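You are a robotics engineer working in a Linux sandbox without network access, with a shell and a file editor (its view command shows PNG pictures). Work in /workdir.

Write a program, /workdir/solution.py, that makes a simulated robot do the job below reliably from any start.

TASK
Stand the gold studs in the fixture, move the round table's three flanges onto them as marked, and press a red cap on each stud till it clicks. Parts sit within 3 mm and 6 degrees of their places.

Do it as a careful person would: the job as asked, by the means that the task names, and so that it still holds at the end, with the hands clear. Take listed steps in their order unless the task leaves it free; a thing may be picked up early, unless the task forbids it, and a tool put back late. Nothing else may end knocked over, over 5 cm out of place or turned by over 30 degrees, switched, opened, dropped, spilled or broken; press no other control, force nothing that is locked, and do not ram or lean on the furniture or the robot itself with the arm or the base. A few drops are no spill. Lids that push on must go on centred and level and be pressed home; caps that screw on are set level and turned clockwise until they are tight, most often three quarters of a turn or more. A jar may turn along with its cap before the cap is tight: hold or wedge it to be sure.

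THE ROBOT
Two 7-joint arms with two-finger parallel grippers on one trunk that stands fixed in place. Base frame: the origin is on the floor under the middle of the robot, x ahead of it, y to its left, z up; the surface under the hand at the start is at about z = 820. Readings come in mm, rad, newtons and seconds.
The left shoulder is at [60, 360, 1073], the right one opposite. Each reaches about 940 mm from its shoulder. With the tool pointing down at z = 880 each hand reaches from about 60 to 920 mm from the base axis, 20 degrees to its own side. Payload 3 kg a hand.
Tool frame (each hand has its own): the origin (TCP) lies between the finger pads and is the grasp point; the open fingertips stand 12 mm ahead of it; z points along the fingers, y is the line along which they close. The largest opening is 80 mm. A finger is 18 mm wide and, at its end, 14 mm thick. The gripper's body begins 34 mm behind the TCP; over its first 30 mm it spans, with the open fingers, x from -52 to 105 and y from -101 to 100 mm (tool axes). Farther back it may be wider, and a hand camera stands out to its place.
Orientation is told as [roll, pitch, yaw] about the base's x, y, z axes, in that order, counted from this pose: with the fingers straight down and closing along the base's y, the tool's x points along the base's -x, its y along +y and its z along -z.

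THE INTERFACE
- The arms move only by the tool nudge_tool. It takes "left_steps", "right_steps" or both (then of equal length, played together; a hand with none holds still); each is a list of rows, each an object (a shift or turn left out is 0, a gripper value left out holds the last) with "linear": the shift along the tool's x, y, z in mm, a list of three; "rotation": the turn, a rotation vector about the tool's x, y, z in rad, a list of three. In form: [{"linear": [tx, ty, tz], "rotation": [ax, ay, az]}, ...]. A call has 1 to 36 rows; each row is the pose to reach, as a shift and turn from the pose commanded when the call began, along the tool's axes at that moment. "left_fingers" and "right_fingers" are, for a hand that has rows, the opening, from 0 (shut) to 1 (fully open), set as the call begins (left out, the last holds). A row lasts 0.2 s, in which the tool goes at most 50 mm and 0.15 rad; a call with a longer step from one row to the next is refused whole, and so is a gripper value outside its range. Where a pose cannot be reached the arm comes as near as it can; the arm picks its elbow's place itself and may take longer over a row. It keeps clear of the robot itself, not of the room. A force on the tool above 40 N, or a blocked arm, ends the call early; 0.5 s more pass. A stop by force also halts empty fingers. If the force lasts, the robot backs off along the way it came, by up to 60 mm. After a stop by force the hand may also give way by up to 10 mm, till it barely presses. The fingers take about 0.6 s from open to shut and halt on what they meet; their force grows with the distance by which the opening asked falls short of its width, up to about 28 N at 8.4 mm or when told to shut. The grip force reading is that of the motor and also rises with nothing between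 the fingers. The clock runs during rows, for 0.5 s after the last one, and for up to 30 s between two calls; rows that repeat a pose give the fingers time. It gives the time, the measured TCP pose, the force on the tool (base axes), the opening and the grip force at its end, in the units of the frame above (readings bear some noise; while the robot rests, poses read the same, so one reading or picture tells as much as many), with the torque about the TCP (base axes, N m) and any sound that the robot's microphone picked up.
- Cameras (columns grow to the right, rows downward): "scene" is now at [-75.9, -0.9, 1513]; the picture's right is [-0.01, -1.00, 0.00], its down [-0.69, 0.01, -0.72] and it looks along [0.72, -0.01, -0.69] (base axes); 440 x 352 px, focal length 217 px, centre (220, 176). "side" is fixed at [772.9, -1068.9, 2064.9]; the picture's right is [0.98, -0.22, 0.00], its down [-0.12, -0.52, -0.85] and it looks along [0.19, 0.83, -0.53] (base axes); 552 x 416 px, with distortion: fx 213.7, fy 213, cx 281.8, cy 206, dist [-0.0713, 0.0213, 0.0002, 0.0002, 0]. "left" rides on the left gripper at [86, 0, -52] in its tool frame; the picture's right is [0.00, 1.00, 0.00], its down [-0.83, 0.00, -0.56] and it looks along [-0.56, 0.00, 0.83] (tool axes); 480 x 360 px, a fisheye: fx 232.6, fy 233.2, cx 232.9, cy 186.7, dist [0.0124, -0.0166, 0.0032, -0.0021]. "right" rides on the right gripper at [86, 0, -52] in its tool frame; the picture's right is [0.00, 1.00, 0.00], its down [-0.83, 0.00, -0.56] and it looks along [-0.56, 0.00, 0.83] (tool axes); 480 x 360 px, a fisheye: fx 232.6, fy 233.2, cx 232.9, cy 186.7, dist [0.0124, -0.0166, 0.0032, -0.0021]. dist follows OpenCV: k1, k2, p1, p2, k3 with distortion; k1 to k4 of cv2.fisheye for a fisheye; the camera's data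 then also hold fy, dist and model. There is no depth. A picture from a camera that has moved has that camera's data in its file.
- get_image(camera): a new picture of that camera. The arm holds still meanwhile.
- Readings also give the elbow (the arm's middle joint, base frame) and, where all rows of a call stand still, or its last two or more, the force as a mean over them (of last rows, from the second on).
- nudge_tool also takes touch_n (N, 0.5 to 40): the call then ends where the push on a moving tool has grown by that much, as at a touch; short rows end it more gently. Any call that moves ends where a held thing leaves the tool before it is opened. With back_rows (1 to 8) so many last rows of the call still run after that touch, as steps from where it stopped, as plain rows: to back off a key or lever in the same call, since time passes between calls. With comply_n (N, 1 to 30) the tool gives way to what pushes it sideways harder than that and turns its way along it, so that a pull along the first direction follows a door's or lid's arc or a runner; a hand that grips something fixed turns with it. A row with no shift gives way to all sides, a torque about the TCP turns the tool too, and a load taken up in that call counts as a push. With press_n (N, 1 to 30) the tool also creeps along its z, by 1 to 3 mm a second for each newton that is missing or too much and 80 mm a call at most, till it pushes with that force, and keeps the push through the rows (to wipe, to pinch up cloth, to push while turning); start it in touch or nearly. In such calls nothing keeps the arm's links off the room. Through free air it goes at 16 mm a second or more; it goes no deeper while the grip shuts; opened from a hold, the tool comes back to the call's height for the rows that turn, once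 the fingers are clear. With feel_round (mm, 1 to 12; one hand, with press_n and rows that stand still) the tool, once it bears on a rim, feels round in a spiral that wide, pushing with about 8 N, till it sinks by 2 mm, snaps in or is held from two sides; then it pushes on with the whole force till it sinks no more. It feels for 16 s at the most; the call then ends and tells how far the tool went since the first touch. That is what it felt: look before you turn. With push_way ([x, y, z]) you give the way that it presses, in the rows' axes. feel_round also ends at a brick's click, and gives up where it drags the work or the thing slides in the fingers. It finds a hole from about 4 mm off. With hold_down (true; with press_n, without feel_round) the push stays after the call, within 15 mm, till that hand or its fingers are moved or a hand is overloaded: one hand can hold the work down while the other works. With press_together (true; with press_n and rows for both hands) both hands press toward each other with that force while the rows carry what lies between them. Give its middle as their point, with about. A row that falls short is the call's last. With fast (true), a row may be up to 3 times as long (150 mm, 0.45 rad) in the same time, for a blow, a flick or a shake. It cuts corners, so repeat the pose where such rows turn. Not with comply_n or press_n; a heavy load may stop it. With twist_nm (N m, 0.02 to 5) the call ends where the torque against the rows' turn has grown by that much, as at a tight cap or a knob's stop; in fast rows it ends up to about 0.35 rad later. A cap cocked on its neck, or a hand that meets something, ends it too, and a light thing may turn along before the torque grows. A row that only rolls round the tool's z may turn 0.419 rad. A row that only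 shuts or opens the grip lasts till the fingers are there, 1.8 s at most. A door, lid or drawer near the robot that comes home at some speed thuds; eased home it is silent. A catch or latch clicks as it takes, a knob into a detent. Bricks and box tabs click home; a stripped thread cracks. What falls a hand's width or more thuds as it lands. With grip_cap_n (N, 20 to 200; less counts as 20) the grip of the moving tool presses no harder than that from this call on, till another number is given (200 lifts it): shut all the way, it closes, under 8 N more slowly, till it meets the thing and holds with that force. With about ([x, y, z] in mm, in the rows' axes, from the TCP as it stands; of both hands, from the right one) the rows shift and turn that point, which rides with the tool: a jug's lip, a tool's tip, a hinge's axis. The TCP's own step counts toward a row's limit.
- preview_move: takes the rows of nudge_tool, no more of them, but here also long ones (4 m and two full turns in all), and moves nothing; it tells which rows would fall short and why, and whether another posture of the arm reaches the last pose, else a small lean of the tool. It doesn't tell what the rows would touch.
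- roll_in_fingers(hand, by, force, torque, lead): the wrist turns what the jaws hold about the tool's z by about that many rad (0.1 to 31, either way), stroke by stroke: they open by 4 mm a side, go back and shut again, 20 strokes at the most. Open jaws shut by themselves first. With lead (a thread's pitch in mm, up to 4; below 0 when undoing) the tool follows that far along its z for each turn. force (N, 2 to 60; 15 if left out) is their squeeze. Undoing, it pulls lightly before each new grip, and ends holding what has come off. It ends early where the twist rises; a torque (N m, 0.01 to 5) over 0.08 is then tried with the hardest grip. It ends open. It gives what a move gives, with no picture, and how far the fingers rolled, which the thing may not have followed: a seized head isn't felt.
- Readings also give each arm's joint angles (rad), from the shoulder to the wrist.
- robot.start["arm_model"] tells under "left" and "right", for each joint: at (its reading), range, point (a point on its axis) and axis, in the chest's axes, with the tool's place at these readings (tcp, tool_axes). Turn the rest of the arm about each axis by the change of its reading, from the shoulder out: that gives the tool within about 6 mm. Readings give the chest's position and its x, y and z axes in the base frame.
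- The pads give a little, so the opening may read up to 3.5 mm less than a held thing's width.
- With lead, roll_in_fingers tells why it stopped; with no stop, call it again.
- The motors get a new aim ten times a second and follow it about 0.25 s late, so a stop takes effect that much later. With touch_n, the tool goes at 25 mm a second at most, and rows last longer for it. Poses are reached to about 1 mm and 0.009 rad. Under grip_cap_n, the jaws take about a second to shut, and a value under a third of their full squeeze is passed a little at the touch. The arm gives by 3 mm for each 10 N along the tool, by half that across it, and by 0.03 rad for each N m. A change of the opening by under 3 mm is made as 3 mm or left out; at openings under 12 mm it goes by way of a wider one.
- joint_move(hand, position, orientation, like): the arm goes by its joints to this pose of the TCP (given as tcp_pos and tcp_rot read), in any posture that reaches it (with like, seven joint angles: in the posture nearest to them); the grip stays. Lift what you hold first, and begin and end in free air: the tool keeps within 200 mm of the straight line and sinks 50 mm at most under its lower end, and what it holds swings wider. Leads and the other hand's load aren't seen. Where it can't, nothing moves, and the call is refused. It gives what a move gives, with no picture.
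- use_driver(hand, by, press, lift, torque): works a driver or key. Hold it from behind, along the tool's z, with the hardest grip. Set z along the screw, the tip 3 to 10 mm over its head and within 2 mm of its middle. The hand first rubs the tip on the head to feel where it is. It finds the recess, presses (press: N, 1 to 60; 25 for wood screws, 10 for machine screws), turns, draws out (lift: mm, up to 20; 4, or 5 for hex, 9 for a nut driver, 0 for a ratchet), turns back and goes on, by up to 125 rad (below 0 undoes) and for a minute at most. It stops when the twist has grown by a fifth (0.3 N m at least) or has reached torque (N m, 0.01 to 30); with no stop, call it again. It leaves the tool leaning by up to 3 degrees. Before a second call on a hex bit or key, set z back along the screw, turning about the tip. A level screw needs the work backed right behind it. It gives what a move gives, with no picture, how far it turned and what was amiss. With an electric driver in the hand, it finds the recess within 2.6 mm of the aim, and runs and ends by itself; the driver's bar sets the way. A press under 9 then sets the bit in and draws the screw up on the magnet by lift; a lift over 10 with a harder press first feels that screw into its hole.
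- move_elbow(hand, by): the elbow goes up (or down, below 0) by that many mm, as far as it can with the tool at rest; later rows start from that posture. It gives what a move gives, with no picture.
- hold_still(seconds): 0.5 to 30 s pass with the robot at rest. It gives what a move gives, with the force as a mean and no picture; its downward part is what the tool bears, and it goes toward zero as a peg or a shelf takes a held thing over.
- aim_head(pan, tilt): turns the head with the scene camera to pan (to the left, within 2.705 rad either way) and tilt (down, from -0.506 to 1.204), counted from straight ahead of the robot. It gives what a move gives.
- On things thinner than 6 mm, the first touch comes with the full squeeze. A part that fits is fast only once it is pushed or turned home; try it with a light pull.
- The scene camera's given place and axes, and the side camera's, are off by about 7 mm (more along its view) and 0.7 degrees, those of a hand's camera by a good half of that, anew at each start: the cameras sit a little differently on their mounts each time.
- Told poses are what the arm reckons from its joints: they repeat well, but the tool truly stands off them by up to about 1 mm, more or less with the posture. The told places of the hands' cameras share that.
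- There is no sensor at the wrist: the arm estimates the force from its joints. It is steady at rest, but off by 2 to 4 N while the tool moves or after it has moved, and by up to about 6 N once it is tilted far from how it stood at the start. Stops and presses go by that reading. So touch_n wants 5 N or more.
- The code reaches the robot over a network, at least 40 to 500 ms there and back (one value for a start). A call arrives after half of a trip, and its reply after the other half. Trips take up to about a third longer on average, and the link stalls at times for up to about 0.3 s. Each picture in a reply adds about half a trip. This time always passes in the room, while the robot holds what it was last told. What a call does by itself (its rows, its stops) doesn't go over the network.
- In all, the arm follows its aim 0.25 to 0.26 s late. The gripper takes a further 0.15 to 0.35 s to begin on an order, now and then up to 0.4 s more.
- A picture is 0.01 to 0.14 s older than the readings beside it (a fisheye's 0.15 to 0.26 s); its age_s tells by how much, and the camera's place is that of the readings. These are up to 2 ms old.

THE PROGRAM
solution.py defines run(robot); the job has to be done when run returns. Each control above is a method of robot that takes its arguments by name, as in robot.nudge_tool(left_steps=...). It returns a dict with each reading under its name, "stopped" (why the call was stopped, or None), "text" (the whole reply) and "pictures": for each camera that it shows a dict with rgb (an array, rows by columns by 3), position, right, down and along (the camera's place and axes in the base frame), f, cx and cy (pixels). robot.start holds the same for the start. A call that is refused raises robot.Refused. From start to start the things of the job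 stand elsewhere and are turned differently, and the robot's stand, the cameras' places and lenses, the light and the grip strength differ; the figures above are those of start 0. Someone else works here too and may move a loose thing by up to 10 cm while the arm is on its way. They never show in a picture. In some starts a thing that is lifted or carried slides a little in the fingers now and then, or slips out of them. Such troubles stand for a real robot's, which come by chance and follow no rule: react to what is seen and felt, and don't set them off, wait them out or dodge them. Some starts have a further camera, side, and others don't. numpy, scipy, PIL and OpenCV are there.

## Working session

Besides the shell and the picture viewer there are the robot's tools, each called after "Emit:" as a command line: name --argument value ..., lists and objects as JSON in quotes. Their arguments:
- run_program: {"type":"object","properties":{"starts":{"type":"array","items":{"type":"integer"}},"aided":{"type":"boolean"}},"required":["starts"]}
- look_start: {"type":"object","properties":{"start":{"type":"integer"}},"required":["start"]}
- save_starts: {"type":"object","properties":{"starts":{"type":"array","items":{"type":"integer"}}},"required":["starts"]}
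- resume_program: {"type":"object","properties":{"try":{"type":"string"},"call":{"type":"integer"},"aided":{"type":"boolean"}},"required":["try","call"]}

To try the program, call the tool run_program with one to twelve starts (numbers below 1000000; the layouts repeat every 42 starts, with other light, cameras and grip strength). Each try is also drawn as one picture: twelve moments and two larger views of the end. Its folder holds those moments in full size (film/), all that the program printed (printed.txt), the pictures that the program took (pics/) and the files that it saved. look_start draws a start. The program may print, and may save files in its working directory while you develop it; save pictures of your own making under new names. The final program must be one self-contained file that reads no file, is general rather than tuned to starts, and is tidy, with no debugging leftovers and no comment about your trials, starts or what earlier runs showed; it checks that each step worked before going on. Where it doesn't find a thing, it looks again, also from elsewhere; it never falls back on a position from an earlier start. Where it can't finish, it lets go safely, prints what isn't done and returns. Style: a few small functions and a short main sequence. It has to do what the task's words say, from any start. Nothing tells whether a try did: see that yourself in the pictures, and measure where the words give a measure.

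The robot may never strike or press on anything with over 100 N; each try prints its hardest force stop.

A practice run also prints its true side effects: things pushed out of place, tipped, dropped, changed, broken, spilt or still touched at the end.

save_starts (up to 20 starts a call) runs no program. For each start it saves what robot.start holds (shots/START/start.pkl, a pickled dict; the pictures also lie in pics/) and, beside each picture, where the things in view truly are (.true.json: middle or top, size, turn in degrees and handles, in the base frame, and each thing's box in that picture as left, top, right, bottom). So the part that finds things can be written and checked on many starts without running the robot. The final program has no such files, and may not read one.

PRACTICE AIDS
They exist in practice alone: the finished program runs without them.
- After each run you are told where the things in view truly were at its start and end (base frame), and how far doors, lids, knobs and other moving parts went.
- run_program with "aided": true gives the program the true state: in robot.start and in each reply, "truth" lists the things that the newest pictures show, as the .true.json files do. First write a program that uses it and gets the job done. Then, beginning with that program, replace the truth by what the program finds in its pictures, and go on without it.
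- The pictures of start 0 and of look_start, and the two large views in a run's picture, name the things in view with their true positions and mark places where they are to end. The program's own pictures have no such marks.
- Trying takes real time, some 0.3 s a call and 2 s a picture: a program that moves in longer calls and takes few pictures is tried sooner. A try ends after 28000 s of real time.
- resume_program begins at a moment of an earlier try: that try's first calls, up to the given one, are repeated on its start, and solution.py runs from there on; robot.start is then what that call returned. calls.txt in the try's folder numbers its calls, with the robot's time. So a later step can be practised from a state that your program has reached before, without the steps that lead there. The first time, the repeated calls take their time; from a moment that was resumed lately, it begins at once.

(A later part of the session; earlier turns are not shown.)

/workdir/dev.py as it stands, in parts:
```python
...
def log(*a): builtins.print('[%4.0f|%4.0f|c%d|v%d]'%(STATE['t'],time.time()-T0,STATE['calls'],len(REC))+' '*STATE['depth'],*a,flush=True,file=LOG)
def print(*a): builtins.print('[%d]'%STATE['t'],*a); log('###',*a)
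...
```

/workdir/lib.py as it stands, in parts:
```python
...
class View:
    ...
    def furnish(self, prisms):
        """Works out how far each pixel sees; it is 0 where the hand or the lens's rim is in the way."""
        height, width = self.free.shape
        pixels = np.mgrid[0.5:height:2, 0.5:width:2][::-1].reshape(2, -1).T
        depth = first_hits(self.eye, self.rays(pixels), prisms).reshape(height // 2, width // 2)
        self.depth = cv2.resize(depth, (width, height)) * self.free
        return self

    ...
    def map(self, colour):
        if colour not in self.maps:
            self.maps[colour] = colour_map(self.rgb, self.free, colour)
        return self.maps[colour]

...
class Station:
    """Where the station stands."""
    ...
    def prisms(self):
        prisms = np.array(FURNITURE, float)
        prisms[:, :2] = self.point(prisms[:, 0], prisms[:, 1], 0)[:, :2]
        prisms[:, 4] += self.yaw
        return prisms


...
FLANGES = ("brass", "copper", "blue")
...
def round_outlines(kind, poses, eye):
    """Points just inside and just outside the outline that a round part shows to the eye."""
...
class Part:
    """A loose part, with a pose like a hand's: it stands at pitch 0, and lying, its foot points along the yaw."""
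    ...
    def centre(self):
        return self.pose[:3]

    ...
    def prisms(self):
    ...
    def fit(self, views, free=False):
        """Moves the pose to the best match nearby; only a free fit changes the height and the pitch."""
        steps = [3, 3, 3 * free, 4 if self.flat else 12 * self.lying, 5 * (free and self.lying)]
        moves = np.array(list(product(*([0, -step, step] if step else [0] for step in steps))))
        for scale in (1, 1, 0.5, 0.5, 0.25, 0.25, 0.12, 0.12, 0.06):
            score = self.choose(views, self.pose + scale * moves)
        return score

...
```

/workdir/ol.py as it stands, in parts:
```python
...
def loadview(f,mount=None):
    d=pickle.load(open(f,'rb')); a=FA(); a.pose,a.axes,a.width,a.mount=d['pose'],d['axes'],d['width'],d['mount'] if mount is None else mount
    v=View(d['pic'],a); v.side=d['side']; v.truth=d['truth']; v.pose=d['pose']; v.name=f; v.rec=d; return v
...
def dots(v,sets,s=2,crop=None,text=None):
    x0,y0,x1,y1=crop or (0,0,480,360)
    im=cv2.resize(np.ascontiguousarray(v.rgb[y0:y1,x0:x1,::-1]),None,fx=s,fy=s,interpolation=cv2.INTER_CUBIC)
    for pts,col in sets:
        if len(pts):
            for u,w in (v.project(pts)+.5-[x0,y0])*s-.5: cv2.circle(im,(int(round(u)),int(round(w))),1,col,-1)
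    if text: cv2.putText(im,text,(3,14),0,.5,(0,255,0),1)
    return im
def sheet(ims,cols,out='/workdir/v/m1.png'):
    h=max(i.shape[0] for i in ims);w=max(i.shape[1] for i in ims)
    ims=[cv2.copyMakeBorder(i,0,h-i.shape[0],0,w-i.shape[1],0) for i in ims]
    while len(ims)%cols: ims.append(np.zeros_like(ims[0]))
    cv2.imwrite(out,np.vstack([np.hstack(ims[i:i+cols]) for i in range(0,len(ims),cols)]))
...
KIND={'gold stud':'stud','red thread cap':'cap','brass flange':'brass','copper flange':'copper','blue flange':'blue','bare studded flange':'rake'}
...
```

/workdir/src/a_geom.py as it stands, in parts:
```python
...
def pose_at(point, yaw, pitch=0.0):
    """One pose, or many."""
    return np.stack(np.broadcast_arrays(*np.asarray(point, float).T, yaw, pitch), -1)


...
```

```bash
cd /workdir && cat > lg.sh <<'EOF'
#!/bin/bash
# lg.sh run from to [width]: compact log between sim times
awk -v a=$2 -v b=$3 '{t=substr($0,2,4)+0; if(t>=a&&t<=b) print}' runs/$1/log.txt | sed -E "s/^\[ *([0-9]+)\| *[0-9]+\|c([0-9]+)\|v([0-9]+)\] */\1 c\2 v\3 /; s/np.float64//; s/stop: None//; s/ +/ /g; s/\[ /[/g; s/'//g; s/(left|right)_fingers/f/" | cut -c1-${4:-190}
EOF
chmod +x lg.sh; ./lg.sh 023_start28 520 1010 | grep -v "{f: (0" | grep -v " grasp \| set_aside"
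```

```text
521 c346 v56 confirm stud[-384.1 -324.3 838.5 10.1 0. ] sup 1.00 0.73 err [1.3 -0. 0.5] tyaw 116.0 tilt 0
521 c346 v56 tidy stud[-87.8 -177.5 838.5 0. 0. ] 2.4 
530 c352 v57 confirm stud[-87.8 -177.5 838.5 0. 0. ] sup 0.00 0.00 err [125.8 201.4 -4.5] tyaw -90.0 tilt 0
533 c353 v57 nudge l {touch_n: 7} @ [-88. -177.4 849.9] F [-1.9 -0.4 2.3] w 23.8 
534 c354 v57 nudge l {f: 0.0} @ [-88.1 -177.4 850. ] F [-2.2 -0.1 2.1] w 8.6 
544 c360 v57 nudge l {touch_n: 6} @ [-384.3 -192.4 851. ] F [-0.5 0.6 0.6] w 8.6 
546 c361 v57 nudge l {f: 0.3} @ [-384.4 -192.4 851. ] F [0. -1. 1.6] w 23.5 
548 c364 v58 confirm stud[-384.3 -191.7 838.5 0.1 0. ] sup 1.00 0.82 err [0.2 -0.5 0.5] tyaw 165.0 tilt 0
548 c364 v58 seat_stud stud[-264.5 -527.2 838.5 0. 0. ] 
555 c370 v59 confirm stud[-263.9 -528.6 838.5 0. 0. ] sup 1.00 0.90 err [0.1 -0.4 0.5] tyaw -63.0 tilt 0
558 c371 v59 nudge l {touch_n: 7} @ [-264.4 -528.4 847.7] F [-0.7 -1.3 1.2] w 23.5 
559 c372 v59 nudge l {f: 0.0} @ [-264.4 -528.4 847.8] F [-0.5 -1.3 1.1] w 8.9 
570 c378 v59 nudge l {touch_n: 6} @ [-240. 195.9 863.5] F [0. -1.4 -1.2] w 8.9 stop: stopped in row 7 (left hand): the force on the tool changed by as much 
576 c379 v59 nudge l {press_n: 8, feel_round: 3} @ [-242. 195.2 860.5] F [0.7 -1. 0.4] w 8.9 stop: stopped in row 4 (left hand): it sank and bears again, or is held from time_s: 575.7
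577 c380 v59 nudge l {f: 0.3} @ [-242. 195.4 860.3] F [0.3 -0.3 0.1] w 24.0 
579 c383 v60 ### Setback: a stud is not where it was
579 c383 v60 recover 
582 c385 v60 look_round [574.1 470.3 835. ] 
590 c393 v62 review 2 lacking [] copper[23.8 87.6 895.8 111.2 0. ] blue[-127.9 0.5 892.1 90.2 0. ] stud[-240.7 195.3 850.5 0. 0. ]
590 c393 v62 seat_stud stud[-212.9 -378.5 844.2 0. 0. ] 
598 c399 v63 confirm stud[-212.3 -379.3 844.2 0. 0. ] sup 1.00 0.81 err [0.9 -0.2 1.2] tyaw -90.0 tilt 0
601 c400 v63 nudge l {touch_n: 7} @ [-212.3 -379.3 853.2] F [0.9 -0.9 2.2] w 24.0 
603 c401 v63 nudge l {f: 0.0} @ [-212.4 -379.3 853.2] F [0.4 -0.9 1.1] w 8.9 
613 c407 v63 nudge l {touch_n: 6} @ [-239.4 103.3 860.8] F [-0.2 -1.8 2.5] w 8.9 stop: stopped in row 9 (left hand): the force on the tool changed by as much 
614 c408 v63 nudge l {f: 0.3} @ [-239.4 103.6 860.7] F [0.3 -1. 1.3] w 24.0 
617 c411 v64 confirm stud[-238.5 102.5 851. 30.1 0.3] sup 0.96 0.78 err [2.4 -1.4 0. ] tyaw -60.0 tilt 0
617 c411 v64 seat_stud stud[-430.5 -345.6 838.5 0.1 0. ] 
625 c418 v65 confirm stud[-430.1 -346.7 838.5 0.1 0. ] sup 1.00 0.78 err [1.2 -0.4 0.5] tyaw -75.0 tilt 0
628 c419 v65 nudge l {touch_n: 7} @ [-429.8 -346.8 847.7] F [-1.2 0.5 1. ] w 24.0 
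629 c420 v65 nudge l {f: 0.0} @ [-429.8 -346.8 847.7] F [-1. 0.2 1.2] w 8.6 
640 c426 v65 nudge l {touch_n: 6} @ [-239.6 71.1 860.2] F [-0.3 -1.3 1.6] w 8.6 stop: stopped in row 9 (left hand): the force on the tool changed by as much 
641 c427 v65 nudge l {f: 0.3} @ [-239.5 71.1 860.2] F [0.1 -1. 1.5] w 23.8 
643 c430 v66 confirm stud[-238.9 69.5 851. -29.8 0.3] sup 0.96 0.90 err [2. -2.4 0. ] tyaw -105.0 tilt 0
643 c430 v66 seat_stud stud[-430.5 -234.9 838.5 -0.1 0. ] 
652 c437 v67 confirm stud[-429.7 -236.4 838.5 -0.1 0. ] sup 1.00 0.89 err [0.7 -1.1 0.5] tyaw 58.0 tilt 0
656 c438 v67 nudge l {touch_n: 7} @ [-430. -236. 847.1] F [-0.3 0.4 2.5] w 23.8 
657 c439 v67 nudge l {f: 0.0} @ [-429.9 -235.9 847.1] F [-0.4 -0.3 1.4] w 8.9 
658 c440 v67 nudge l {} @ [-430.1 -235.9 889.5] F [-0.6 -1. -0.1] w 0.0 stop: stopped in row 4 (left hand): the held thing left the tool; the comman 
660 c443 v67 ### Setback: a stud has slipped out
660 c443 v67 recover 
663 c445 v67 look_round [385. 40.5 835. ] 
672 c453 v69 review 2 lacking [] cap[-430.4 -432.7 832. 110.7 0. ] cap[-430.6 -277.7 832. 108.5 0. ] cap[-431.2 -387.9 832. 481.9 0. ] cap[-436. -189.8 832. 500.1 0. ] cap[-428.9 -147.3 832.
672 c453 v69 tidy stud[-411.6 -218.7 827.2 221.4 -97. ] 2.4 
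680 c459 v70 confirm stud[-412.2 -219.2 827.2 221.4 -97. ] sup 1.00 0.87 err [-0.7 -0.9 0.2] tyaw 162.0 tilt 98
684 c460 v70 nudge l {touch_n: 7} @ [-413.6 -220.9 837.7] F [-0.5 -0.8 1.3] w 25.0 
685 c461 v70 nudge l {f: 0.0} @ [-413.8 -221. 837.7] F [-0.6 -0.6 1.1] w 8.2 
688 c464 v71 examine True stud[-412.8 -219.6 867.8 223.5 -96.7] grip [0.2 0. 10.8 361.8 -108.9] err [-0.3 -1.3 -0.2] tyaw 165.0 tilt 97
695 c468 v71 nudge l {touch_n: 6} @ [-341.8 -414.7 838.4] F [-0.8 0.1 1. ] w 8.2 
696 c469 v71 nudge l {f: 0.29} @ [-341.9 -414.7 838.4] F [-0.9 -0.1 1.1] w 23.3 
699 c472 v72 confirm stud[-340.7 -412.6 827.2 239.5 -97. ] sup 1.00 0.87 err [0.4 -1.4 0.2] tyaw -169.0 tilt 98
699 c472 v72 tidy stud[-340.7 -412.6 827.2 239.5 -97. ] 2.4 
708 c478 v73 confirm stud[-340.7 -412.4 827.2 240.2 -97. ] sup 1.00 0.84 err [0.4 -1.2 0.2] tyaw -169.0 tilt 98
711 c479 v73 nudge l {touch_n: 7} @ [-336.1 -404.4 837. ] F [1. -1.7 0.8] w 23.3 
712 c480 v73 nudge l {f: 0.0} @ [-336. -404.5 836.9] F [0.9 -1.6 1.3] w 7.9 
715 c483 v74 examine False stud[-341.8 -416.4 869.3 240.7 -97. ] grip [-6. 0. 14.6 361.1 -67. ] err [-1.6 -4.2 0.3] tyaw -169.0 tilt 97
723 c487 v74 nudge l {touch_n: 6} @ [-435. -354.4 852.3] F [-0.2 2.3 0.6] w 7.9 
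724 c488 v74 nudge l {f: 0.29} @ [-435. -354.5 852.3] F [-0.2 2. 0.8] w 23.0 
727 c491 v75 confirm stud[-429.7 -346. 838.5 241. 0. ] sup 1.00 0.56 err [0.5 -0.6 0.5] tyaw 68.0 tilt 0
727 c491 v75 seat_stud stud[-385. -324.1 838.5 10.1 0. ] 
734 c497 v76 confirm stud[-385.2 -324.7 838.5 10.1 0. ] sup 1.00 0.91 err [0.1 -0.4 0.5] tyaw 116.0 tilt 0
737 c498 v76 nudge l {touch_n: 7} @ [-385. -325.2 848.1] F [-0.2 -0.8 0.8] w 25.9 
739 c499 v76 nudge l {f: 0.0} @ [-385. -324.8 847.9] F [-1.7 -0.3 1.2] w 8.9 
742 c502 v76 nudge l {} @ [-349.7 -252.2 888.6] F [0.1 -1.6 -0.3] w 0.0 stop: stopped in row 4 (left hand): the held thing left the tool; the comman 
742 c502 v76 ### Setback: the left hand did not get there (stopped in row 4 (left hand): the held thing left the tool; the commanded pose is now the measured one)
742 c502 v76 recover 
744 c504 v76 look_round [465.7 23.1 835. ] 
750 c512 v78 review 2 lacking [] blue[-127.9 0.5 892.1 90.2 0. ] cap[-430.8 -277.3 832. 108.5 0. ] cap[-434.8 -189.4 832. 500.1 0. ] cap[-428.7 -147. 832. 15.4 0. ] stud[-384.5 -191. 838.5 0
750 c512 v78 tidy stud[-389.4 -306.4 827.2 36.3 -97. ] 2.4 
765 c519 v79 confirm stud[-386.8 -305.3 827.2 35.6 -97. ] sup 1.00 0.64 err [2.6 1. 0.2] tyaw 132.0 tilt 98
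771 c524 v80 confirm stud[-386.9 -305.3 827.2 35.6 -97. ] sup 1.00 0.75 err [2.4 1. 0.2] tyaw 132.0 tilt 98
774 c525 v80 nudge l {touch_n: 7} @ [-393.7 -310.9 836.9] F [-0.4 -0.1 3.1] w 25.0 
776 c526 v80 nudge l {f: 0.0} @ [-393.5 -310.7 836.5] F [-0.6 0. 3.8] w 8.2 
778 c529 v81 examine False stud[-385.2 -304.1 869.8 36.5 -97. ] grip [-5.9 0. 14.2 1.2 -66.9] err [5.1 3.2 0.8] tyaw 131.0 tilt 97
788 c533 v81 nudge l {touch_n: 6} @ [-425.4 -244.1 851.7] F [0.1 3.3 -0.7] w 8.2 
789 c534 v81 nudge l {f: 0.29} @ [-425.4 -244. 851.6] F [-0.7 2.4 -0.6] w 23.3 
792 c537 v82 confirm stud[-426.4 -240.8 838.5 -59.2 0. ] sup 1.00 0.54 err [1. 0.5 0.5] tyaw -8.0 tilt 0
792 c537 v82 seat_stud stud[-384.5 -191. 838.5 0.1 0. ] 
798 c543 v83 confirm stud[-383.9 -191.7 838.5 0.1 0. ] sup 1.00 0.90 err [0.6 -0.5 0.5] tyaw 165.0 tilt 0
801 c544 v83 nudge l {touch_n: 7} @ [-383.7 -192.2 847.7] F [-0.1 -1.3 1.5] w 23.3 
802 c545 v83 nudge l {f: 0.0} @ [-384.1 -192.3 847.8] F [0.6 -0.3 1.9] w 8.6 
810 c550 v83 nudge l {touch_n: 6} @ [-239.8 -21.6 860.5] F [-0.1 -1.2 1.1] w 8.6 stop: stopped in row 9 (left hand): the force on the tool changed by as much 
811 c551 v83 nudge l {f: 0.3} @ [-239.8 -21.6 860.5] F [0. -1.2 1.1] w 23.8 
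814 c554 v84 confirm stud[-237.9 -21.6 851. 59.9 -0.1] sup 0.96 0.93 err [2.8 0.5 0. ] tyaw -135.0 tilt 0
814 c554 v84 seat_stud stud[-429.9 -345.8 838.5 241. 0. ] 
822 c561 v85 confirm stud[-429.4 -346. 838.5 241. 0. ] sup 1.00 0.70 err [0.9 -0.6 0.5] tyaw 68.0 tilt 0
826 c562 v85 nudge l {touch_n: 7} @ [-429.3 -346.5 847.2] F [-0.3 -0.4 1.4] w 23.8 
827 c563 v85 nudge l {f: 0.0} @ [-429.3 -346.5 847.3] F [0.1 -0.1 0.8] w 8.9 
836 c568 v85 nudge l {touch_n: 6} @ [-239.9 -53.9 860. ] F [-0.4 -0.6 2. ] w 8.6 stop: stopped in row 9 (left hand): the force on the tool changed by as much 
837 c569 v85 nudge l {f: 0.3} @ [-239.8 -53.9 860.7] F [1.3 -1.6 3.5] w 23.8 
839 c572 v86 confirm stud[-238.5 -56.2 851. 181.1 -0.3] sup 0.96 0.88 err [2.2 -2.1 0. ] tyaw 9.0 tilt 0
839 c572 v86 tidy stud[-238.5 -56.2 851. 181.1 -0.3] 2.4 
847 c579 v87 confirm stud[-240.4 -55.1 851. 181.1 -0.3] sup 1.00 0.87 err [0.3 -1. 0. ] tyaw 9.0 tilt 0
852 c584 v88 confirm stud[-240.7 -55.3 851. 181.1 -0.3] sup 1.00 0.85 err [-0. -1.2 0. ] tyaw 9.0 tilt 0
855 c585 v88 nudge l {touch_n: 7} @ [-240.5 -55.7 860.7] F [0.2 -1.1 0.3] w 23.8 
856 c586 v88 nudge l {f: 0.0} @ [-240.5 -55.7 860.7] F [0.3 -1.2 0.2] w 8.9 
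865 c591 v88 nudge l {touch_n: 6} @ [-429.9 -324. 848.5] F [0.6 -2.1 1.1] w 8.9 
866 c592 v88 nudge l {f: 0.3} @ [-430. -323.9 848.5] F [0.6 -2.2 1.3] w 23.8 
869 c595 v89 confirm stud[-429. -322.5 838.5 171.2 0. ] sup 1.00 0.92 err [0.3 -1.2 0.5] tyaw -1.0 tilt 0
869 c595 v89 seat_stud stud[-426.4 -240.8 838.5 -59.2 0. ] 
875 c601 v90 confirm stud[-427.4 -242.5 838.5 -59.2 0. ] sup 1.00 0.88 err [0.1 -1.1 0.5] tyaw -8.0 tilt 0
878 c602 v90 nudge l {touch_n: 7} @ [-427.1 -242.4 847.6] F [0.2 -1.4 1.6] w 23.8 
879 c603 v90 nudge l {f: 0.0} @ [-427. -242.2 847.5] F [0.3 -1.1 1.7] w 8.9 
887 c608 v90 nudge l {touch_n: 6} @ [-239.8 -53.5 860.1] F [-0.3 -0.7 1.3] w 8.9 stop: stopped in row 9 (left hand): the force on the tool changed by as much 
888 c609 v90 nudge l {f: 0.3} @ [-239.8 -53.5 860. ] F [0.1 0.1 1.4] w 23.8 
890 c612 v91 confirm stud[-241.1 -55.3 851. -59.2 0. ] sup 0.94 0.88 err [-0.4 -2.2 0. ] tyaw -8.0 tilt 0
890 c612 v91 seat_stud stud[-429. -322.5 838.5 171.2 0. ] 
898 c619 v92 confirm stud[-429.2 -322.4 838.5 171.2 0. ] sup 1.00 0.92 err [0.1 -1. 0.5] tyaw -1.0 tilt 0
901 c620 v92 nudge l {touch_n: 7} @ [-428.6 -322.7 847.9] F [-0.7 -0.6 2.6] w 23.8 
902 c621 v92 nudge l {f: 0.0} @ [-428.8 -322.7 847.7] F [-0.7 -0.8 2.7] w 8.9 
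910 c626 v92 nudge l {touch_n: 6} @ [-239.9 -146.1 863.3] F [-0.4 -1.7 1.3] w 8.9 stop: stopped in row 8 (left hand): the force on the tool changed by as much 
917 c627 v92 nudge l {press_n: 8, feel_round: 3} @ [-239.4 -147. 860.2] F [-1.8 -0.9 3.9] w 8.9 stop: stopped in row 4 (left hand): it sank and bears again, or is held from time_s: 916.7
918 c628 v92 nudge l {f: 0.3} @ [-238.7 -146.8 859.8] F [-0.2 -1.7 1.1] w 24.0 
920 c631 v93 confirm stud[-240.7 -147.9 851. 171.5 0.4] sup 0.96 0.90 err [-1.2 -1.8 0. ] tyaw -1.0 tilt 0
920 c631 v93 tidy blue[-127.9 0.5 892.1 90.2 0. ] 2.4 
928 c638 v94 confirm blue[-127.9 0.5 892.1 90. 0. ] sup 0.88 0.82 err [0.9 0.4 1.1] tyaw -90.0 tilt 0
931 c639 v94 nudge l {touch_n: 7} @ [-154.4 0.5 901.5] F [-1.8 -0.9 2.4] w 31.9 
933 c640 v94 nudge l {f: 0.0} @ [-154.5 0.7 901.3] F [-0.1 -1.5 1.6] w 16.6 
942 c645 v94 nudge l {touch_n: 6} @ [-366.2 -235.2 834.3] F [0.3 -0.7 -0.6] w 16.6 
943 c646 v94 nudge l {f: 0.4} @ [-366.1 -235.1 834.4] F [0.5 -1.7 0.6] w 31.7 
946 c649 v95 confirm blue[-338.9 -235.4 823. 89.8 0. ] sup 0.88 0.84 err [0.5 -0.1 0. ] tyaw -90.0 tilt 0
946 c649 v95 tidy brass[-22.5 -107.8 892.2 112. 0. ] 2.4 
952 c655 v96 confirm brass[-22.3 -107.8 892.2 113. 0. ] sup 0.89 0.75 err [1.4 -1. -0.8] tyaw 113.0 tilt 4
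955 c656 v96 nudge l {touch_n: 7} @ [-47.7 -117.7 901.9] F [-0.7 -1.2 1.5] w 31.7 
957 c657 v96 nudge l {f: 0.0} @ [-47.1 -117.9 901.4] F [1.6 -2.8 1.8] w 16.8 
966 c662 v96 nudge l {touch_n: 6} @ [-362.3 -382.4 834.2] F [-0.8 -1.6 1.3] w 16.6 
968 c663 v96 nudge l {f: 0.4} @ [-362.3 -381.2 834.2] F [-0.7 -1. 1.8] w 31.7 
970 c666 v97 confirm brass[-339. -367.8 823. 118.9 0. ] sup 0.88 0.92 err [0.3 -0.6 0. ] tyaw 120.0 tilt 0
970 c666 v97 tidy copper[23.8 87.6 895.8 111.2 0. ] 2.4 
980 c672 v98 confirm copper[24. 89.9 895.8 114.5 0. ] sup 0.88 0.74 err [-0.1 1.6 2.8] tyaw 113.0 tilt 4
984 c677 v99 confirm copper[23.8 89.9 895.8 114.5 0. ] sup 0.88 0.75 err [-0.2 1.6 2.8] tyaw 113.0 tilt 4
987 c678 v99 nudge l {touch_n: 7} @ [-0.9 78.9 904.3] F [-0.7 -0.9 1. ] w 31.7 
989 c679 v99 nudge l {f: 0.0} @ [-0.9 78.9 904.3] F [-0.9 -1.2 0.8] w 16.8 
999 c684 v99 nudge l {touch_n: 6} @ [-362.7 -95.9 836.3] F [0.4 -1.2 -0.3] w 16.6 stop: stopped in row 13 (left hand): the force on the tool changed by as muc 
1000 c685 v99 nudge l {f: 0.4} @ [-362.6 -95.9 835.9] F [0.3 -0.3 1.4] w 31.7 
1003 c688 v100 confirm copper[-338.6 -82.6 823. 119.8 0. ] sup 0.88 0.91 err [1. -0.4 0. ] tyaw 121.0 tilt 0
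1003 c688 v100 inspect 
```

```bash
cd /workdir && cat > t_show.py <<'EOF'
# t_show.py run n,n,.. [kind] : crops of views with true outlines
from ol import *
import sys
run=sys.argv[1]; ims=[]
def tparts(v):
    out=[]
    for t in v.truth or []:
        k=KIND.get(t['name'])
        if not k: continue
        ce=np.array(t['centre'],float)
        if k in FLANGES: pose=pose_at(ce,t['yaw'])
        elif k=='rake': pose=pose_at([*ce[:2],ce[2]-14],t['yaw'])
        elif t['tilt']<45: pose=pose_at(ce,0)
        elif k=='cap': pose=pose_at(ce,t['yaw']-90,-t['tilt'])
        else: pose=pose_at(ce,t['yaw']+90,-97)
        out.append(Part(k,pose))
    return out
if __name__=='__main__':
    crop=tuple(map(int,sys.argv[3].split(','))) if len(sys.argv)>3 else (140,90,330,300)
    s=float(sys.argv[4]) if len(sys.argv)>4 else 2
    for n in sys.argv[2].split(','):
        v=loadview(f'runs/{run}/view{int(n):03d}.pkl')
        ims.append(dots(v,[],s,crop,n))
    sheet(ims,int(sys.argv[5]) if len(sys.argv)>5 else 4)
EOF
python t_show.py 023_start28 59,63,65,83,29,73,80,56
```

```text
(no output)
```

View /workdir/v/m1.png

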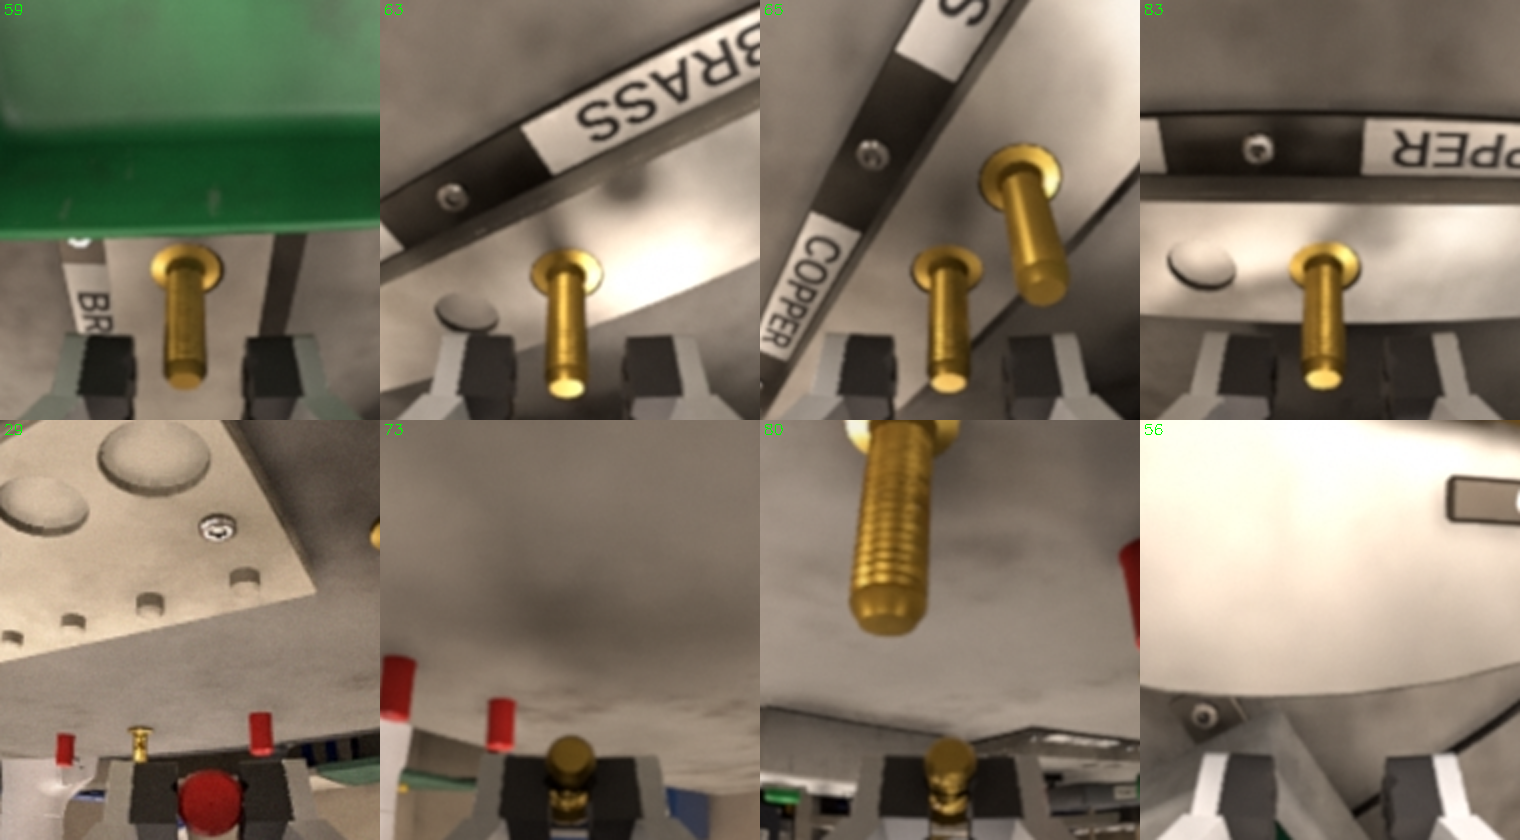

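```bash
cd /workdir && cat > t_x.py <<'EOF'
from ol import *
from t_show import tparts
run='023_start28'
out=[]
for n in range(0,147,3):
    v=loadview(f'runs/{run}/view{n:03d}.pkl'); m=np.median(v.rgb[v.free].astype(float),0); out.append('%s%d:%d %.2f %.2f'%(v.side[0],n,m[1],m[0]/m[1],m[2]/m[1]))
print(' | '.join(out))
S=Station(np.array([815.8,274.7,0]),-.08); ims=[]
for n in (63,65,83,85):
    v=loadview(f'runs/{run}/view{n:03d}.pkl').furnish(S.prisms())
    p=min([p for p in tparts(v) if p.kind=='stud'],key=lambda p:norm(p.centre-v.tcp))
    pts=round_outlines('stud',p.pose[None],v.eye)[0]; n4=len(pts)//4; mid=(pts[:n4]+pts[2*n4:3*n4])/2
    t=p.centre.copy(); p.fit([v]); pts=round_outlines('stud',p.pose[None],v.eye)[0]; mid2=(pts[:n4]+pts[2*n4:3*n4])/2
    print(n,t,p.centre-t,v.pose)
    im=dots(v,[(mid,(0,255,0)),(mid2,(255,0,255))],4,(190,200,280,300),str(n)); ims.append(im)
sheet(ims,4)
EOF
python t_x.py
```

```text
Traceback (most recent call last):
  File "/workdir/t_x.py", line 2, in <module>
    from t_show import tparts
  File "/workdir/t_show.py", line 4, in <module>
    run=sys.argv[1]; ims=[]
        ~~~~~~~~^^^
IndexError: list index out of range
```

View /workdir/v/m1.png

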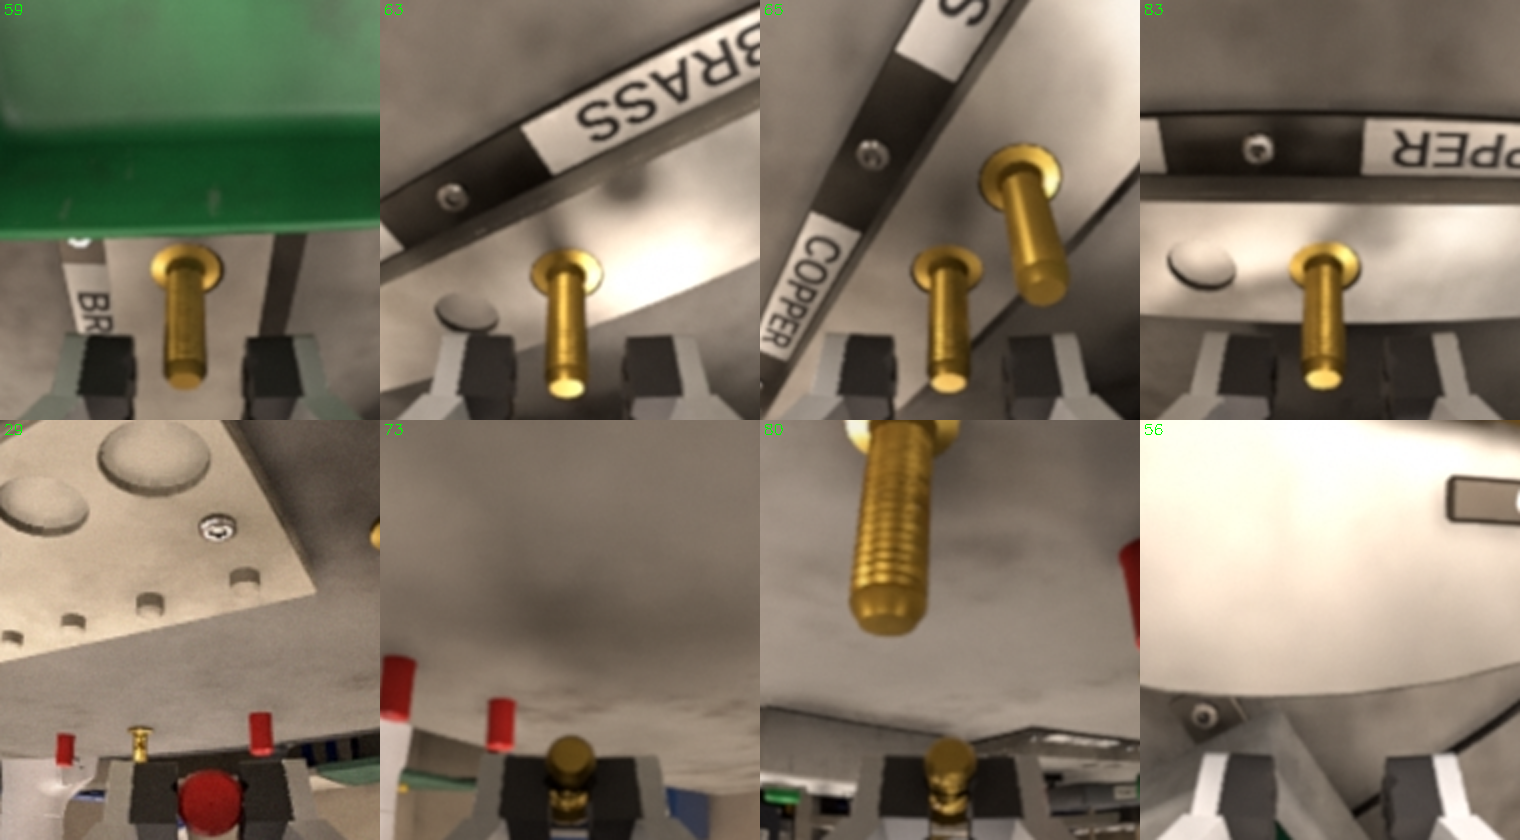

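```bash
cd /workdir && sed -i 's/^run=sys.argv\[1\]; ims=\[\]$//; s/^if __name__==.__main__.:$/&\n    run=sys.argv[1]; ims=[]/' t_show.py && python t_x.py
```

```text
l0:139 1.11 0.88 | l3:136 1.13 0.91 | l6:127 1.10 0.87 | l9:94 1.14 0.88 | r12:117 1.15 0.88 | r15:124 1.14 0.87 | r18:119 1.14 0.87 | r21:131 1.12 0.88 | r24:119 1.13 0.88 | l27:105 1.15 0.86 | r30:106 1.14 0.88 | r33:117 1.14 0.88 | r36:101 1.15 0.87 | r39:120 1.13 0.88 | r42:111 1.13 0.88 | r45:100 1.16 0.86 | l48:119 1.16 0.87 | l51:99 1.13 0.87 | l54:84 1.11 0.83 | l57:143 1.10 0.89 | l60:126 0.90 0.75 | l63:126 1.12 0.88 | l66:133 1.14 0.89 | l69:134 1.11 0.88 | l72:125 1.14 0.87 | l75:131 1.11 0.88 | l78:104 1.16 0.86 | l81:132 1.12 0.88 | l84:126 1.12 0.88 | l87:139 1.12 0.89 | l90:108 1.14 0.87 | l93:136 1.12 0.88 | l96:125 1.13 0.87 | l99:126 1.13 0.88 | l102:122 1.15 0.87 | l105:133 1.15 0.88 | l108:108 1.14 0.88 | l111:117 1.15 0.89 | l114:118 1.14 0.88 | l117:118 1.14 0.86 | l120:130 1.08 0.82 | l123:125 1.11 0.89 | l126:126 1.13 0.89 | l129:132 1.12 0.87 | l132:114 1.13 0.88 | l135:127 1.13 0.88 | l138:124 1.12 0.88 | l141:125 1.13 0.86 | l144:127 1.13 0.87
63 [575. 379. 851.] [ 2.61 -1.5   0.  ] [575.5  379.6  873.   -30.08   0.11]
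65 [575. 347. 851.] [ 1.5  -1.86  0.  ] [576.1  346.5  873.5  -60.39  -0.4 ]
83 [575. 253. 851.] [2.82 0.57 0.  ] [576.4  254.8  874.4    0.29  -0.11]
85 [575. 221. 851.] [ 1.86 -1.68  0.  ] [574.8  221.   872.7  -59.99   0.11]
```

View /workdir/v/m1.png

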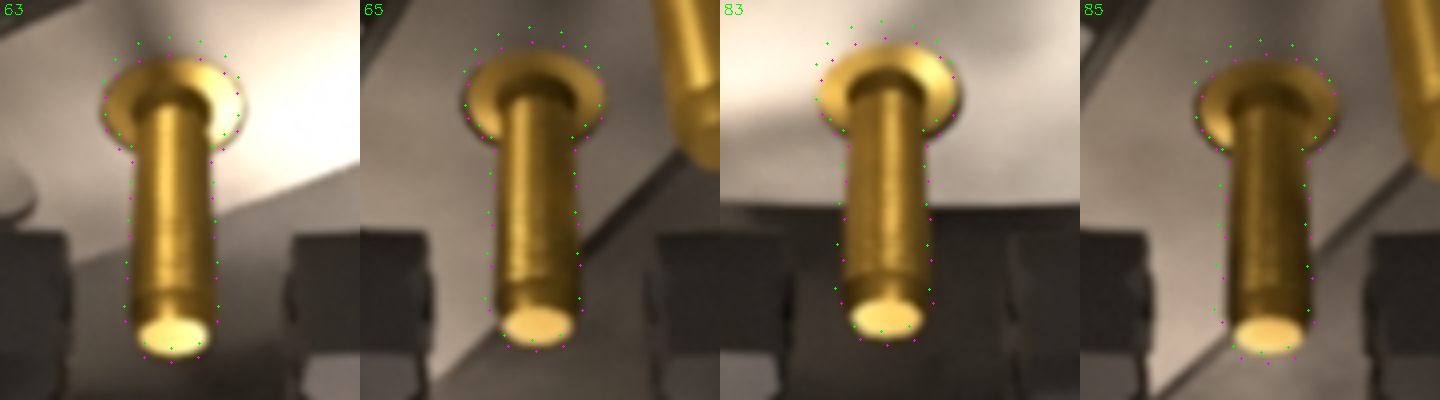

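```bash
cd /workdir && ./lg.sh 023_start32 285 420 170 | grep -v "{f: (0" | grep -v " grasp \| set_aside\|nudge"; grep -c preview: runs/023_start32/log.txt; grep preview: runs/023_start32/log.txt | cut -d']' -f2- | sort | uniq -c | sort -rn | head -5;  ./lg.sh 023_start32 3780 3990 170 | grep -v "{f: (0" | grep -v "set_aside"
```

```text
292 c181 v34 confirm cap[-384.1 -346.2 827. 211.5 -90. ] sup 1.00 0.94 err [-0.2 0.3 0. ] tyaw 120.0 tilt 90
292 c181 v34 tidy cap[-384.1 -346.2 827. 211.5 -90. ] 2.4 
301 c187 v35 confirm cap[-383.9 -346.1 827. 389.2 -90. ] sup 1.00 0.92 err [-0.1 0.5 0. ] tyaw 120.0 tilt 90
308 c192 v36 confirm cap[-384.1 -346.4 827. 570.1 -90. ] sup 1.00 0.93 err [-0.2 0.2 0. ] tyaw 120.0 tilt 90
316 c197 v37 confirm cap[-383.5 -346.1 827. 750.8 -90. ] sup 1.00 0.91 err [0.3 0.5 0. ] tyaw 120.0 tilt 90
324 c202 v38 confirm cap[-384.3 -346.2 827. 931.5 -90. ] sup 1.00 0.94 err [-0.5 0.3 0. ] tyaw 120.0 tilt 90
324 c202 v38 ### Setback: a cap was not made out
324 c202 v38 recover 
327 c204 v38 look_round [331.3 -71.5 835. ] 
337 c212 v40 review 2 lacking [] cap[-280.9 -192.9 827. 98.3 -90. ] cap[-271.1 -238.7 827. -0.7 -90. ] cap[-430.7 -473.4 832. 111.9 0. ] cap[-431.1 -430.3 832. 102.9 0. ]
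337 c212 v40 tidy cap[-383.8 -346.4 827. 931.5 -90. ] 2.4 
348 c217 v41 confirm cap[-383.4 -346.1 827. 1110.1 -90. ] sup 1.00 0.92 err [0.4 0.5 0. ] tyaw 120.0 tilt 90
356 c222 v42 confirm cap[-384. -346.2 827. 1289.4 -90. ] sup 1.00 0.93 err [-0.1 0.3 0. ] tyaw 120.0 tilt 90
364 c227 v43 confirm cap[-384. -346.2 827. 1470.1 -90. ] sup 1.00 0.92 err [-0.1 0.3 0. ] tyaw 120.0 tilt 90
371 c232 v44 confirm cap[-384.1 -346.4 827. 1650.8 -90. ] sup 1.00 0.93 err [-0.3 0.2 0. ] tyaw 120.0 tilt 90
371 c232 v44 ### Setback: a cap was not made out
371 c232 v44 recover 
374 c234 v44 look_round [330.9 -71.7 835. ] 
385 c242 v46 review 2 lacking [] stud[-212.3 -486.4 844.3 0. 0. ] stud[-283.2 -537.8 838.5 0. 0. ] stud[-174.9 -402.1 838.5 0. 0. ] stud[-173.5 -326.3 838.5 0. 0. ] stud[
385 c242 v46 tidy cap[-384.1 -346.4 827. 1650.1 -90. ] 2.4 
394 c247 v47 confirm cap[-384.1 -346.4 827. 1830.8 -90. ] sup 1.00 0.92 err [-0.3 0.2 0. ] tyaw 120.0 tilt 90
401 c252 v48 confirm cap[-384. -346.2 827. 2011.5 -90. ] sup 1.00 0.93 err [-0.1 0.3 0. ] tyaw 120.0 tilt 90
408 c257 v49 confirm cap[-383.6 -345.9 827. 2192.2 -90. ] sup 1.00 0.91 err [0.2 0.7 0. ] tyaw 120.0 tilt 90
416 c262 v50 confirm cap[-384.2 -346.3 827. 2371.4 -90. ] sup 1.00 0.92 err [-0.3 0.3 0. ] tyaw 120.0 tilt 90
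416 c262 v50 ### Setback: a cap was not made out
416 c262 v50 recover 
419 c264 v50 look_round [331.2 -71.3 835. ] 
3
      1    preview: right hand would fall short: row 5 (row 5: joint 4 at its end (1 is at the shoulder); short by 66.0 mm and 0.0
      1    preview: left hand would fall short: row 6, 7, 8 (row 6: the arm would meet the other arm; short by 55.0 mm and 0.0 rad
      1    preview: left hand would fall short: row 4, 5, 6 (row 4: the arm would meet the other arm; short by 7.0 mm and 0.14 rad
3781 c2496 v453 confirm stud[-385.5 -301.6 838.5 119.6 0. ] sup 1.00 0.89 err [-0.6 -1. 0.5] tyaw -3.0 tilt 0
3781 c2496 v453 grasp left stud[-385.5 -301.6 838.5 119.6 0. ] [329.4 -27. 847.5 -120. 0. ] 10.0 
3785 c2497 v453 nudge l {touch_n: 7} @ [-385.7 -300.9 847.6] F [-1.9 0.2 1.4] w 23.7 
3786 c2498 v453 nudge l {f: 0.0} @ [-385.8 -300.8 847.7] F [-1.9 0.5 1.4] w 8.8 
3794 c2503 v453 nudge l {touch_n: 6} @ [-240. -145.4 860.1] F [-2. 1. 2.3] w 8.8 stop: stopped in row 9 (left hand): the force on the tool changed by as much 
3795 c2504 v453 nudge l {f: 0.3} @ [-240. -145.4 860.1] F [-1.8 1.1 1.9] w 23.8 
3798 c2507 v454 confirm stud[-240.7 -147.3 851. 119.9 0.1] sup 0.94 0.90 err [-0.8 -1.9 0. ] tyaw -3.0 tilt 0
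3798 c2507 v454 tidy brass[65.1 -135.4 893.9 56.2 0. ] 2.4 
3806 c2514 v455 confirm brass[65.8 -135. 893.9 52.8 0. ] sup 0.88 0.85 err [-0.2 -0.8 -0.1] tyaw -127.0 tilt 4
3811 c2519 v456 confirm brass[65.7 -135. 893.9 52.8 0. ] sup 0.88 0.84 err [-0.3 -0.8 -0.1] tyaw -127.0 tilt 4
3811 c2519 v456 grasp left brass[65.7 -135. 893.9 52.8 0. ] [758.9 155.7 902.2 -127.2 0. ] 17.0 
3815 c2520 v456 nudge l {touch_n: 7} @ [44.3 -118.7 903.7] F [-2. 1.4 5.7] w 31.9 
3816 c2521 v456 nudge l {f: 0.0} @ [43.8 -119.1 904.3] F [-1.3 1.2 2. ] w 21.8 stop: stopped in row 1 (left hand): the force on the tool passed its limit a 
3819 c2523 v456 ### Setback: the fingers missed a brass
3819 c2523 v456 recover 
3821 c2525 v456 look_round [780.8 139.2 835. ] 
3835 c2533 v457 preview: right hand would fall short: row 5 (row 5: joint 4 at its end (1 is at the shoulder); short by 66.0 mm and 0.0
3848 c2540 v458 review 2 lacking [] brass[65.7 -135. 893.9 52.8 0. ]
3848 c2540 v458 tidy brass[65.7 -135. 893.9 52.8 0. ] 2.4 
3861 c2547 v459 confirm brass[65.5 -135.8 893.9 51.8 0. ] sup 0.88 0.83 err [-0.5 -0.5 -0.1] tyaw -127.0 tilt 4
3861 c2547 v459 grasp left brass[65.5 -135.8 893.9 51.8 0. ] [758.8 155. 902.2 52.8 0. ] 17.0 
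3864 c2548 v459 nudge l {touch_n: 7} @ [44.6 -119.2 903.9] F [-0.1 0.9 5.3] w 31.6 
3866 c2549 v459 nudge l {f: 0.0} @ [44.6 -119. 903.8] F [-0.7 1.2 5. ] w 16.8 
3875 c2554 v459 nudge l {touch_n: 6} @ [-325.3 -301.6 863.9] F [-1.2 0.9 1. ] w 16.8 stop: stopped in row 6 (left hand): the force on the tool changed by as much 
3876 c2555 v459 nudge l {f: 0.4} @ [-326.5 -301.6 863.2] F [-0.6 0.1 0.7] w 31.8 
3879 c2558 v460 confirm brass[-345.1 -317.6 823. -33.7 0. ] sup 0.89 0.94 err [-0.2 -1. 0. ] tyaw 146.0 tilt 0
3879 c2558 v460 tidy blue[-122.6 41.7 894.4 90.8 0. ] 2.4 
3888 c2564 v461 confirm blue[-114.7 42.4 894.4 91.2 0. ] sup 0.92 0.68 err [-0.6 -1.2 0.4] tyaw 91.0 tilt 3
3893 c2569 v462 confirm blue[-115.1 42.4 894.4 89.8 0. ] sup 0.88 0.83 err [-0.9 -1.2 0.4] tyaw 91.0 tilt 3
3893 c2569 v462 grasp left blue[-115.1 42.4 894.4 89.8 0. ] [572.8 316.2 902.7 -88.8 0. ] 17.0 
3896 c2570 v462 nudge l {touch_n: 7} @ [-141.5 42.6 903.9] F [-2.6 1.3 6.2] w 31.9 
3898 c2571 v462 nudge l {f: 0.0} @ [-141.3 42.5 904.1] F [-1.7 0.8 5.2] w 16.8 
3908 c2576 v462 nudge l {touch_n: 6} @ [-366.1 -433.8 835. ] F [-1.4 0.9 1.1] w 16.8 
3910 c2577 v462 nudge l {f: 0.4} @ [-366. -433.8 833.7] F [-1.5 0.4 0.1] w 31.8 
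3913 c2580 v463 confirm blue[-338.7 -434.7 823. 89.3 0. ] sup 0.88 0.83 err [0.1 -1.2 0. ] tyaw 89.0 tilt 0
3913 c2580 v463 tidy copper[-13.2 109.5 890. 89. 0. ] 2.4 
3921 c2586 v464 confirm copper[-14.7 106.3 890. 88. 0. ] sup 0.88 0.71 err [0.5 -2.4 -3. ] tyaw -94.0 tilt 4
3926 c2591 v465 confirm copper[-14.7 106.1 890. 84.3 0. ] sup 0.92 0.79 err [0.5 -2.6 -3. ] tyaw -94.0 tilt 4
3930 c2596 v466 confirm copper[-14.7 106.9 890. 88.5 0. ] sup 0.90 0.73 err [0.5 -1.8 -3. ] tyaw -94.0 tilt 4
3935 c2601 v467 confirm copper[-14.3 106.1 890. 85.5 0. ] sup 0.93 0.77 err [0.9 -2.6 -3. ] tyaw -94.0 tilt 4
3935 c2601 v467 ### Setback: a copper was not made out
3935 c2601 v467 recover 
3938 c2603 v467 look_round [700.5 381.2 835. ] 
3938 c2603 v467 review 0 lacking []
3938 c2603 v467 tidy copper[-14.3 106.1 890. 85.5 0. ] 2.4 
3942 c2608 v468 confirm copper[-14.3 106.3 890. 85.5 0. ] sup 0.90 0.78 err [0.9 -2.4 -3. ] tyaw -94.0 tilt 4
3942 c2608 v468 grasp left copper[-14.3 106.3 890. 85.5 0. ] [673.6 382.8 902. -94.5 0. ] 17.0 
3946 c2609 v468 nudge l {touch_n: 7} @ [-41.4 108.1 901.5] F [-1.2 1. 1.3] w 31.8 
3947 c2610 v468 nudge l {f: 0.0} @ [-42. 111.8 902.1] F [-4.6 8.1 2.3] w 17.2 
3958 c2615 v468 nudge l {touch_n: 6} @ [-328.2 -217.6 836.2] F [-1.8 0.6 -0.8] w 16.9 
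3959 c2616 v468 nudge l {f: 0.4} @ [-328.2 -217.6 835.7] F [-1.7 0.7 1.4] w 31.9 
3962 c2619 v469 confirm copper[-341. -194.3 823. 210.7 0. ] sup 0.90 0.94 err [-0.1 -0.8 0. ] tyaw 31.0 tilt 0
3962 c2619 v469 inspect 
3972 c2627 v471 review 2 lacking [] stud[-239.6 195.5 852. 89.9 -0.3] stud[-238.7 104.9 851. -15. 0.3] stud[-240. 71. 852.9 59.8 -0.5] stud[-238.5 -21.9 851. -89.8 0.1] s
3982 c2635 v473 review 2 lacking [] cap[-384.2 -259.5 832. 12916.3 0. ] stud[-239.8 196. 852. 89.9 -0.3] stud[-239.9 104.9 852.3 -15. 0.3] stud[-239.8 71.6 852.9 59.8 -0.
```

```bash
cd /workdir && python t_show.py 023_start32 34,35,36,37,41,42 190,190,290,290 2.5 6 && cp v/m1.png v/a.png && python t_show.py 023_start32 455,459,461,464 60,60,420,320 1.04 4 && python -c "
import cv2,numpy as np
a=cv2.imread('v/a.png');b=cv2.imread('v/m1.png');w=max(a.shape[1],b.shape[1])
cv2.imwrite('v/m1.png',np.vstack([cv2.copyMakeBorder(i,0,0,0,w-i.shape[1],0) for i in (a,b)]))"
```

```text
(no output)
```

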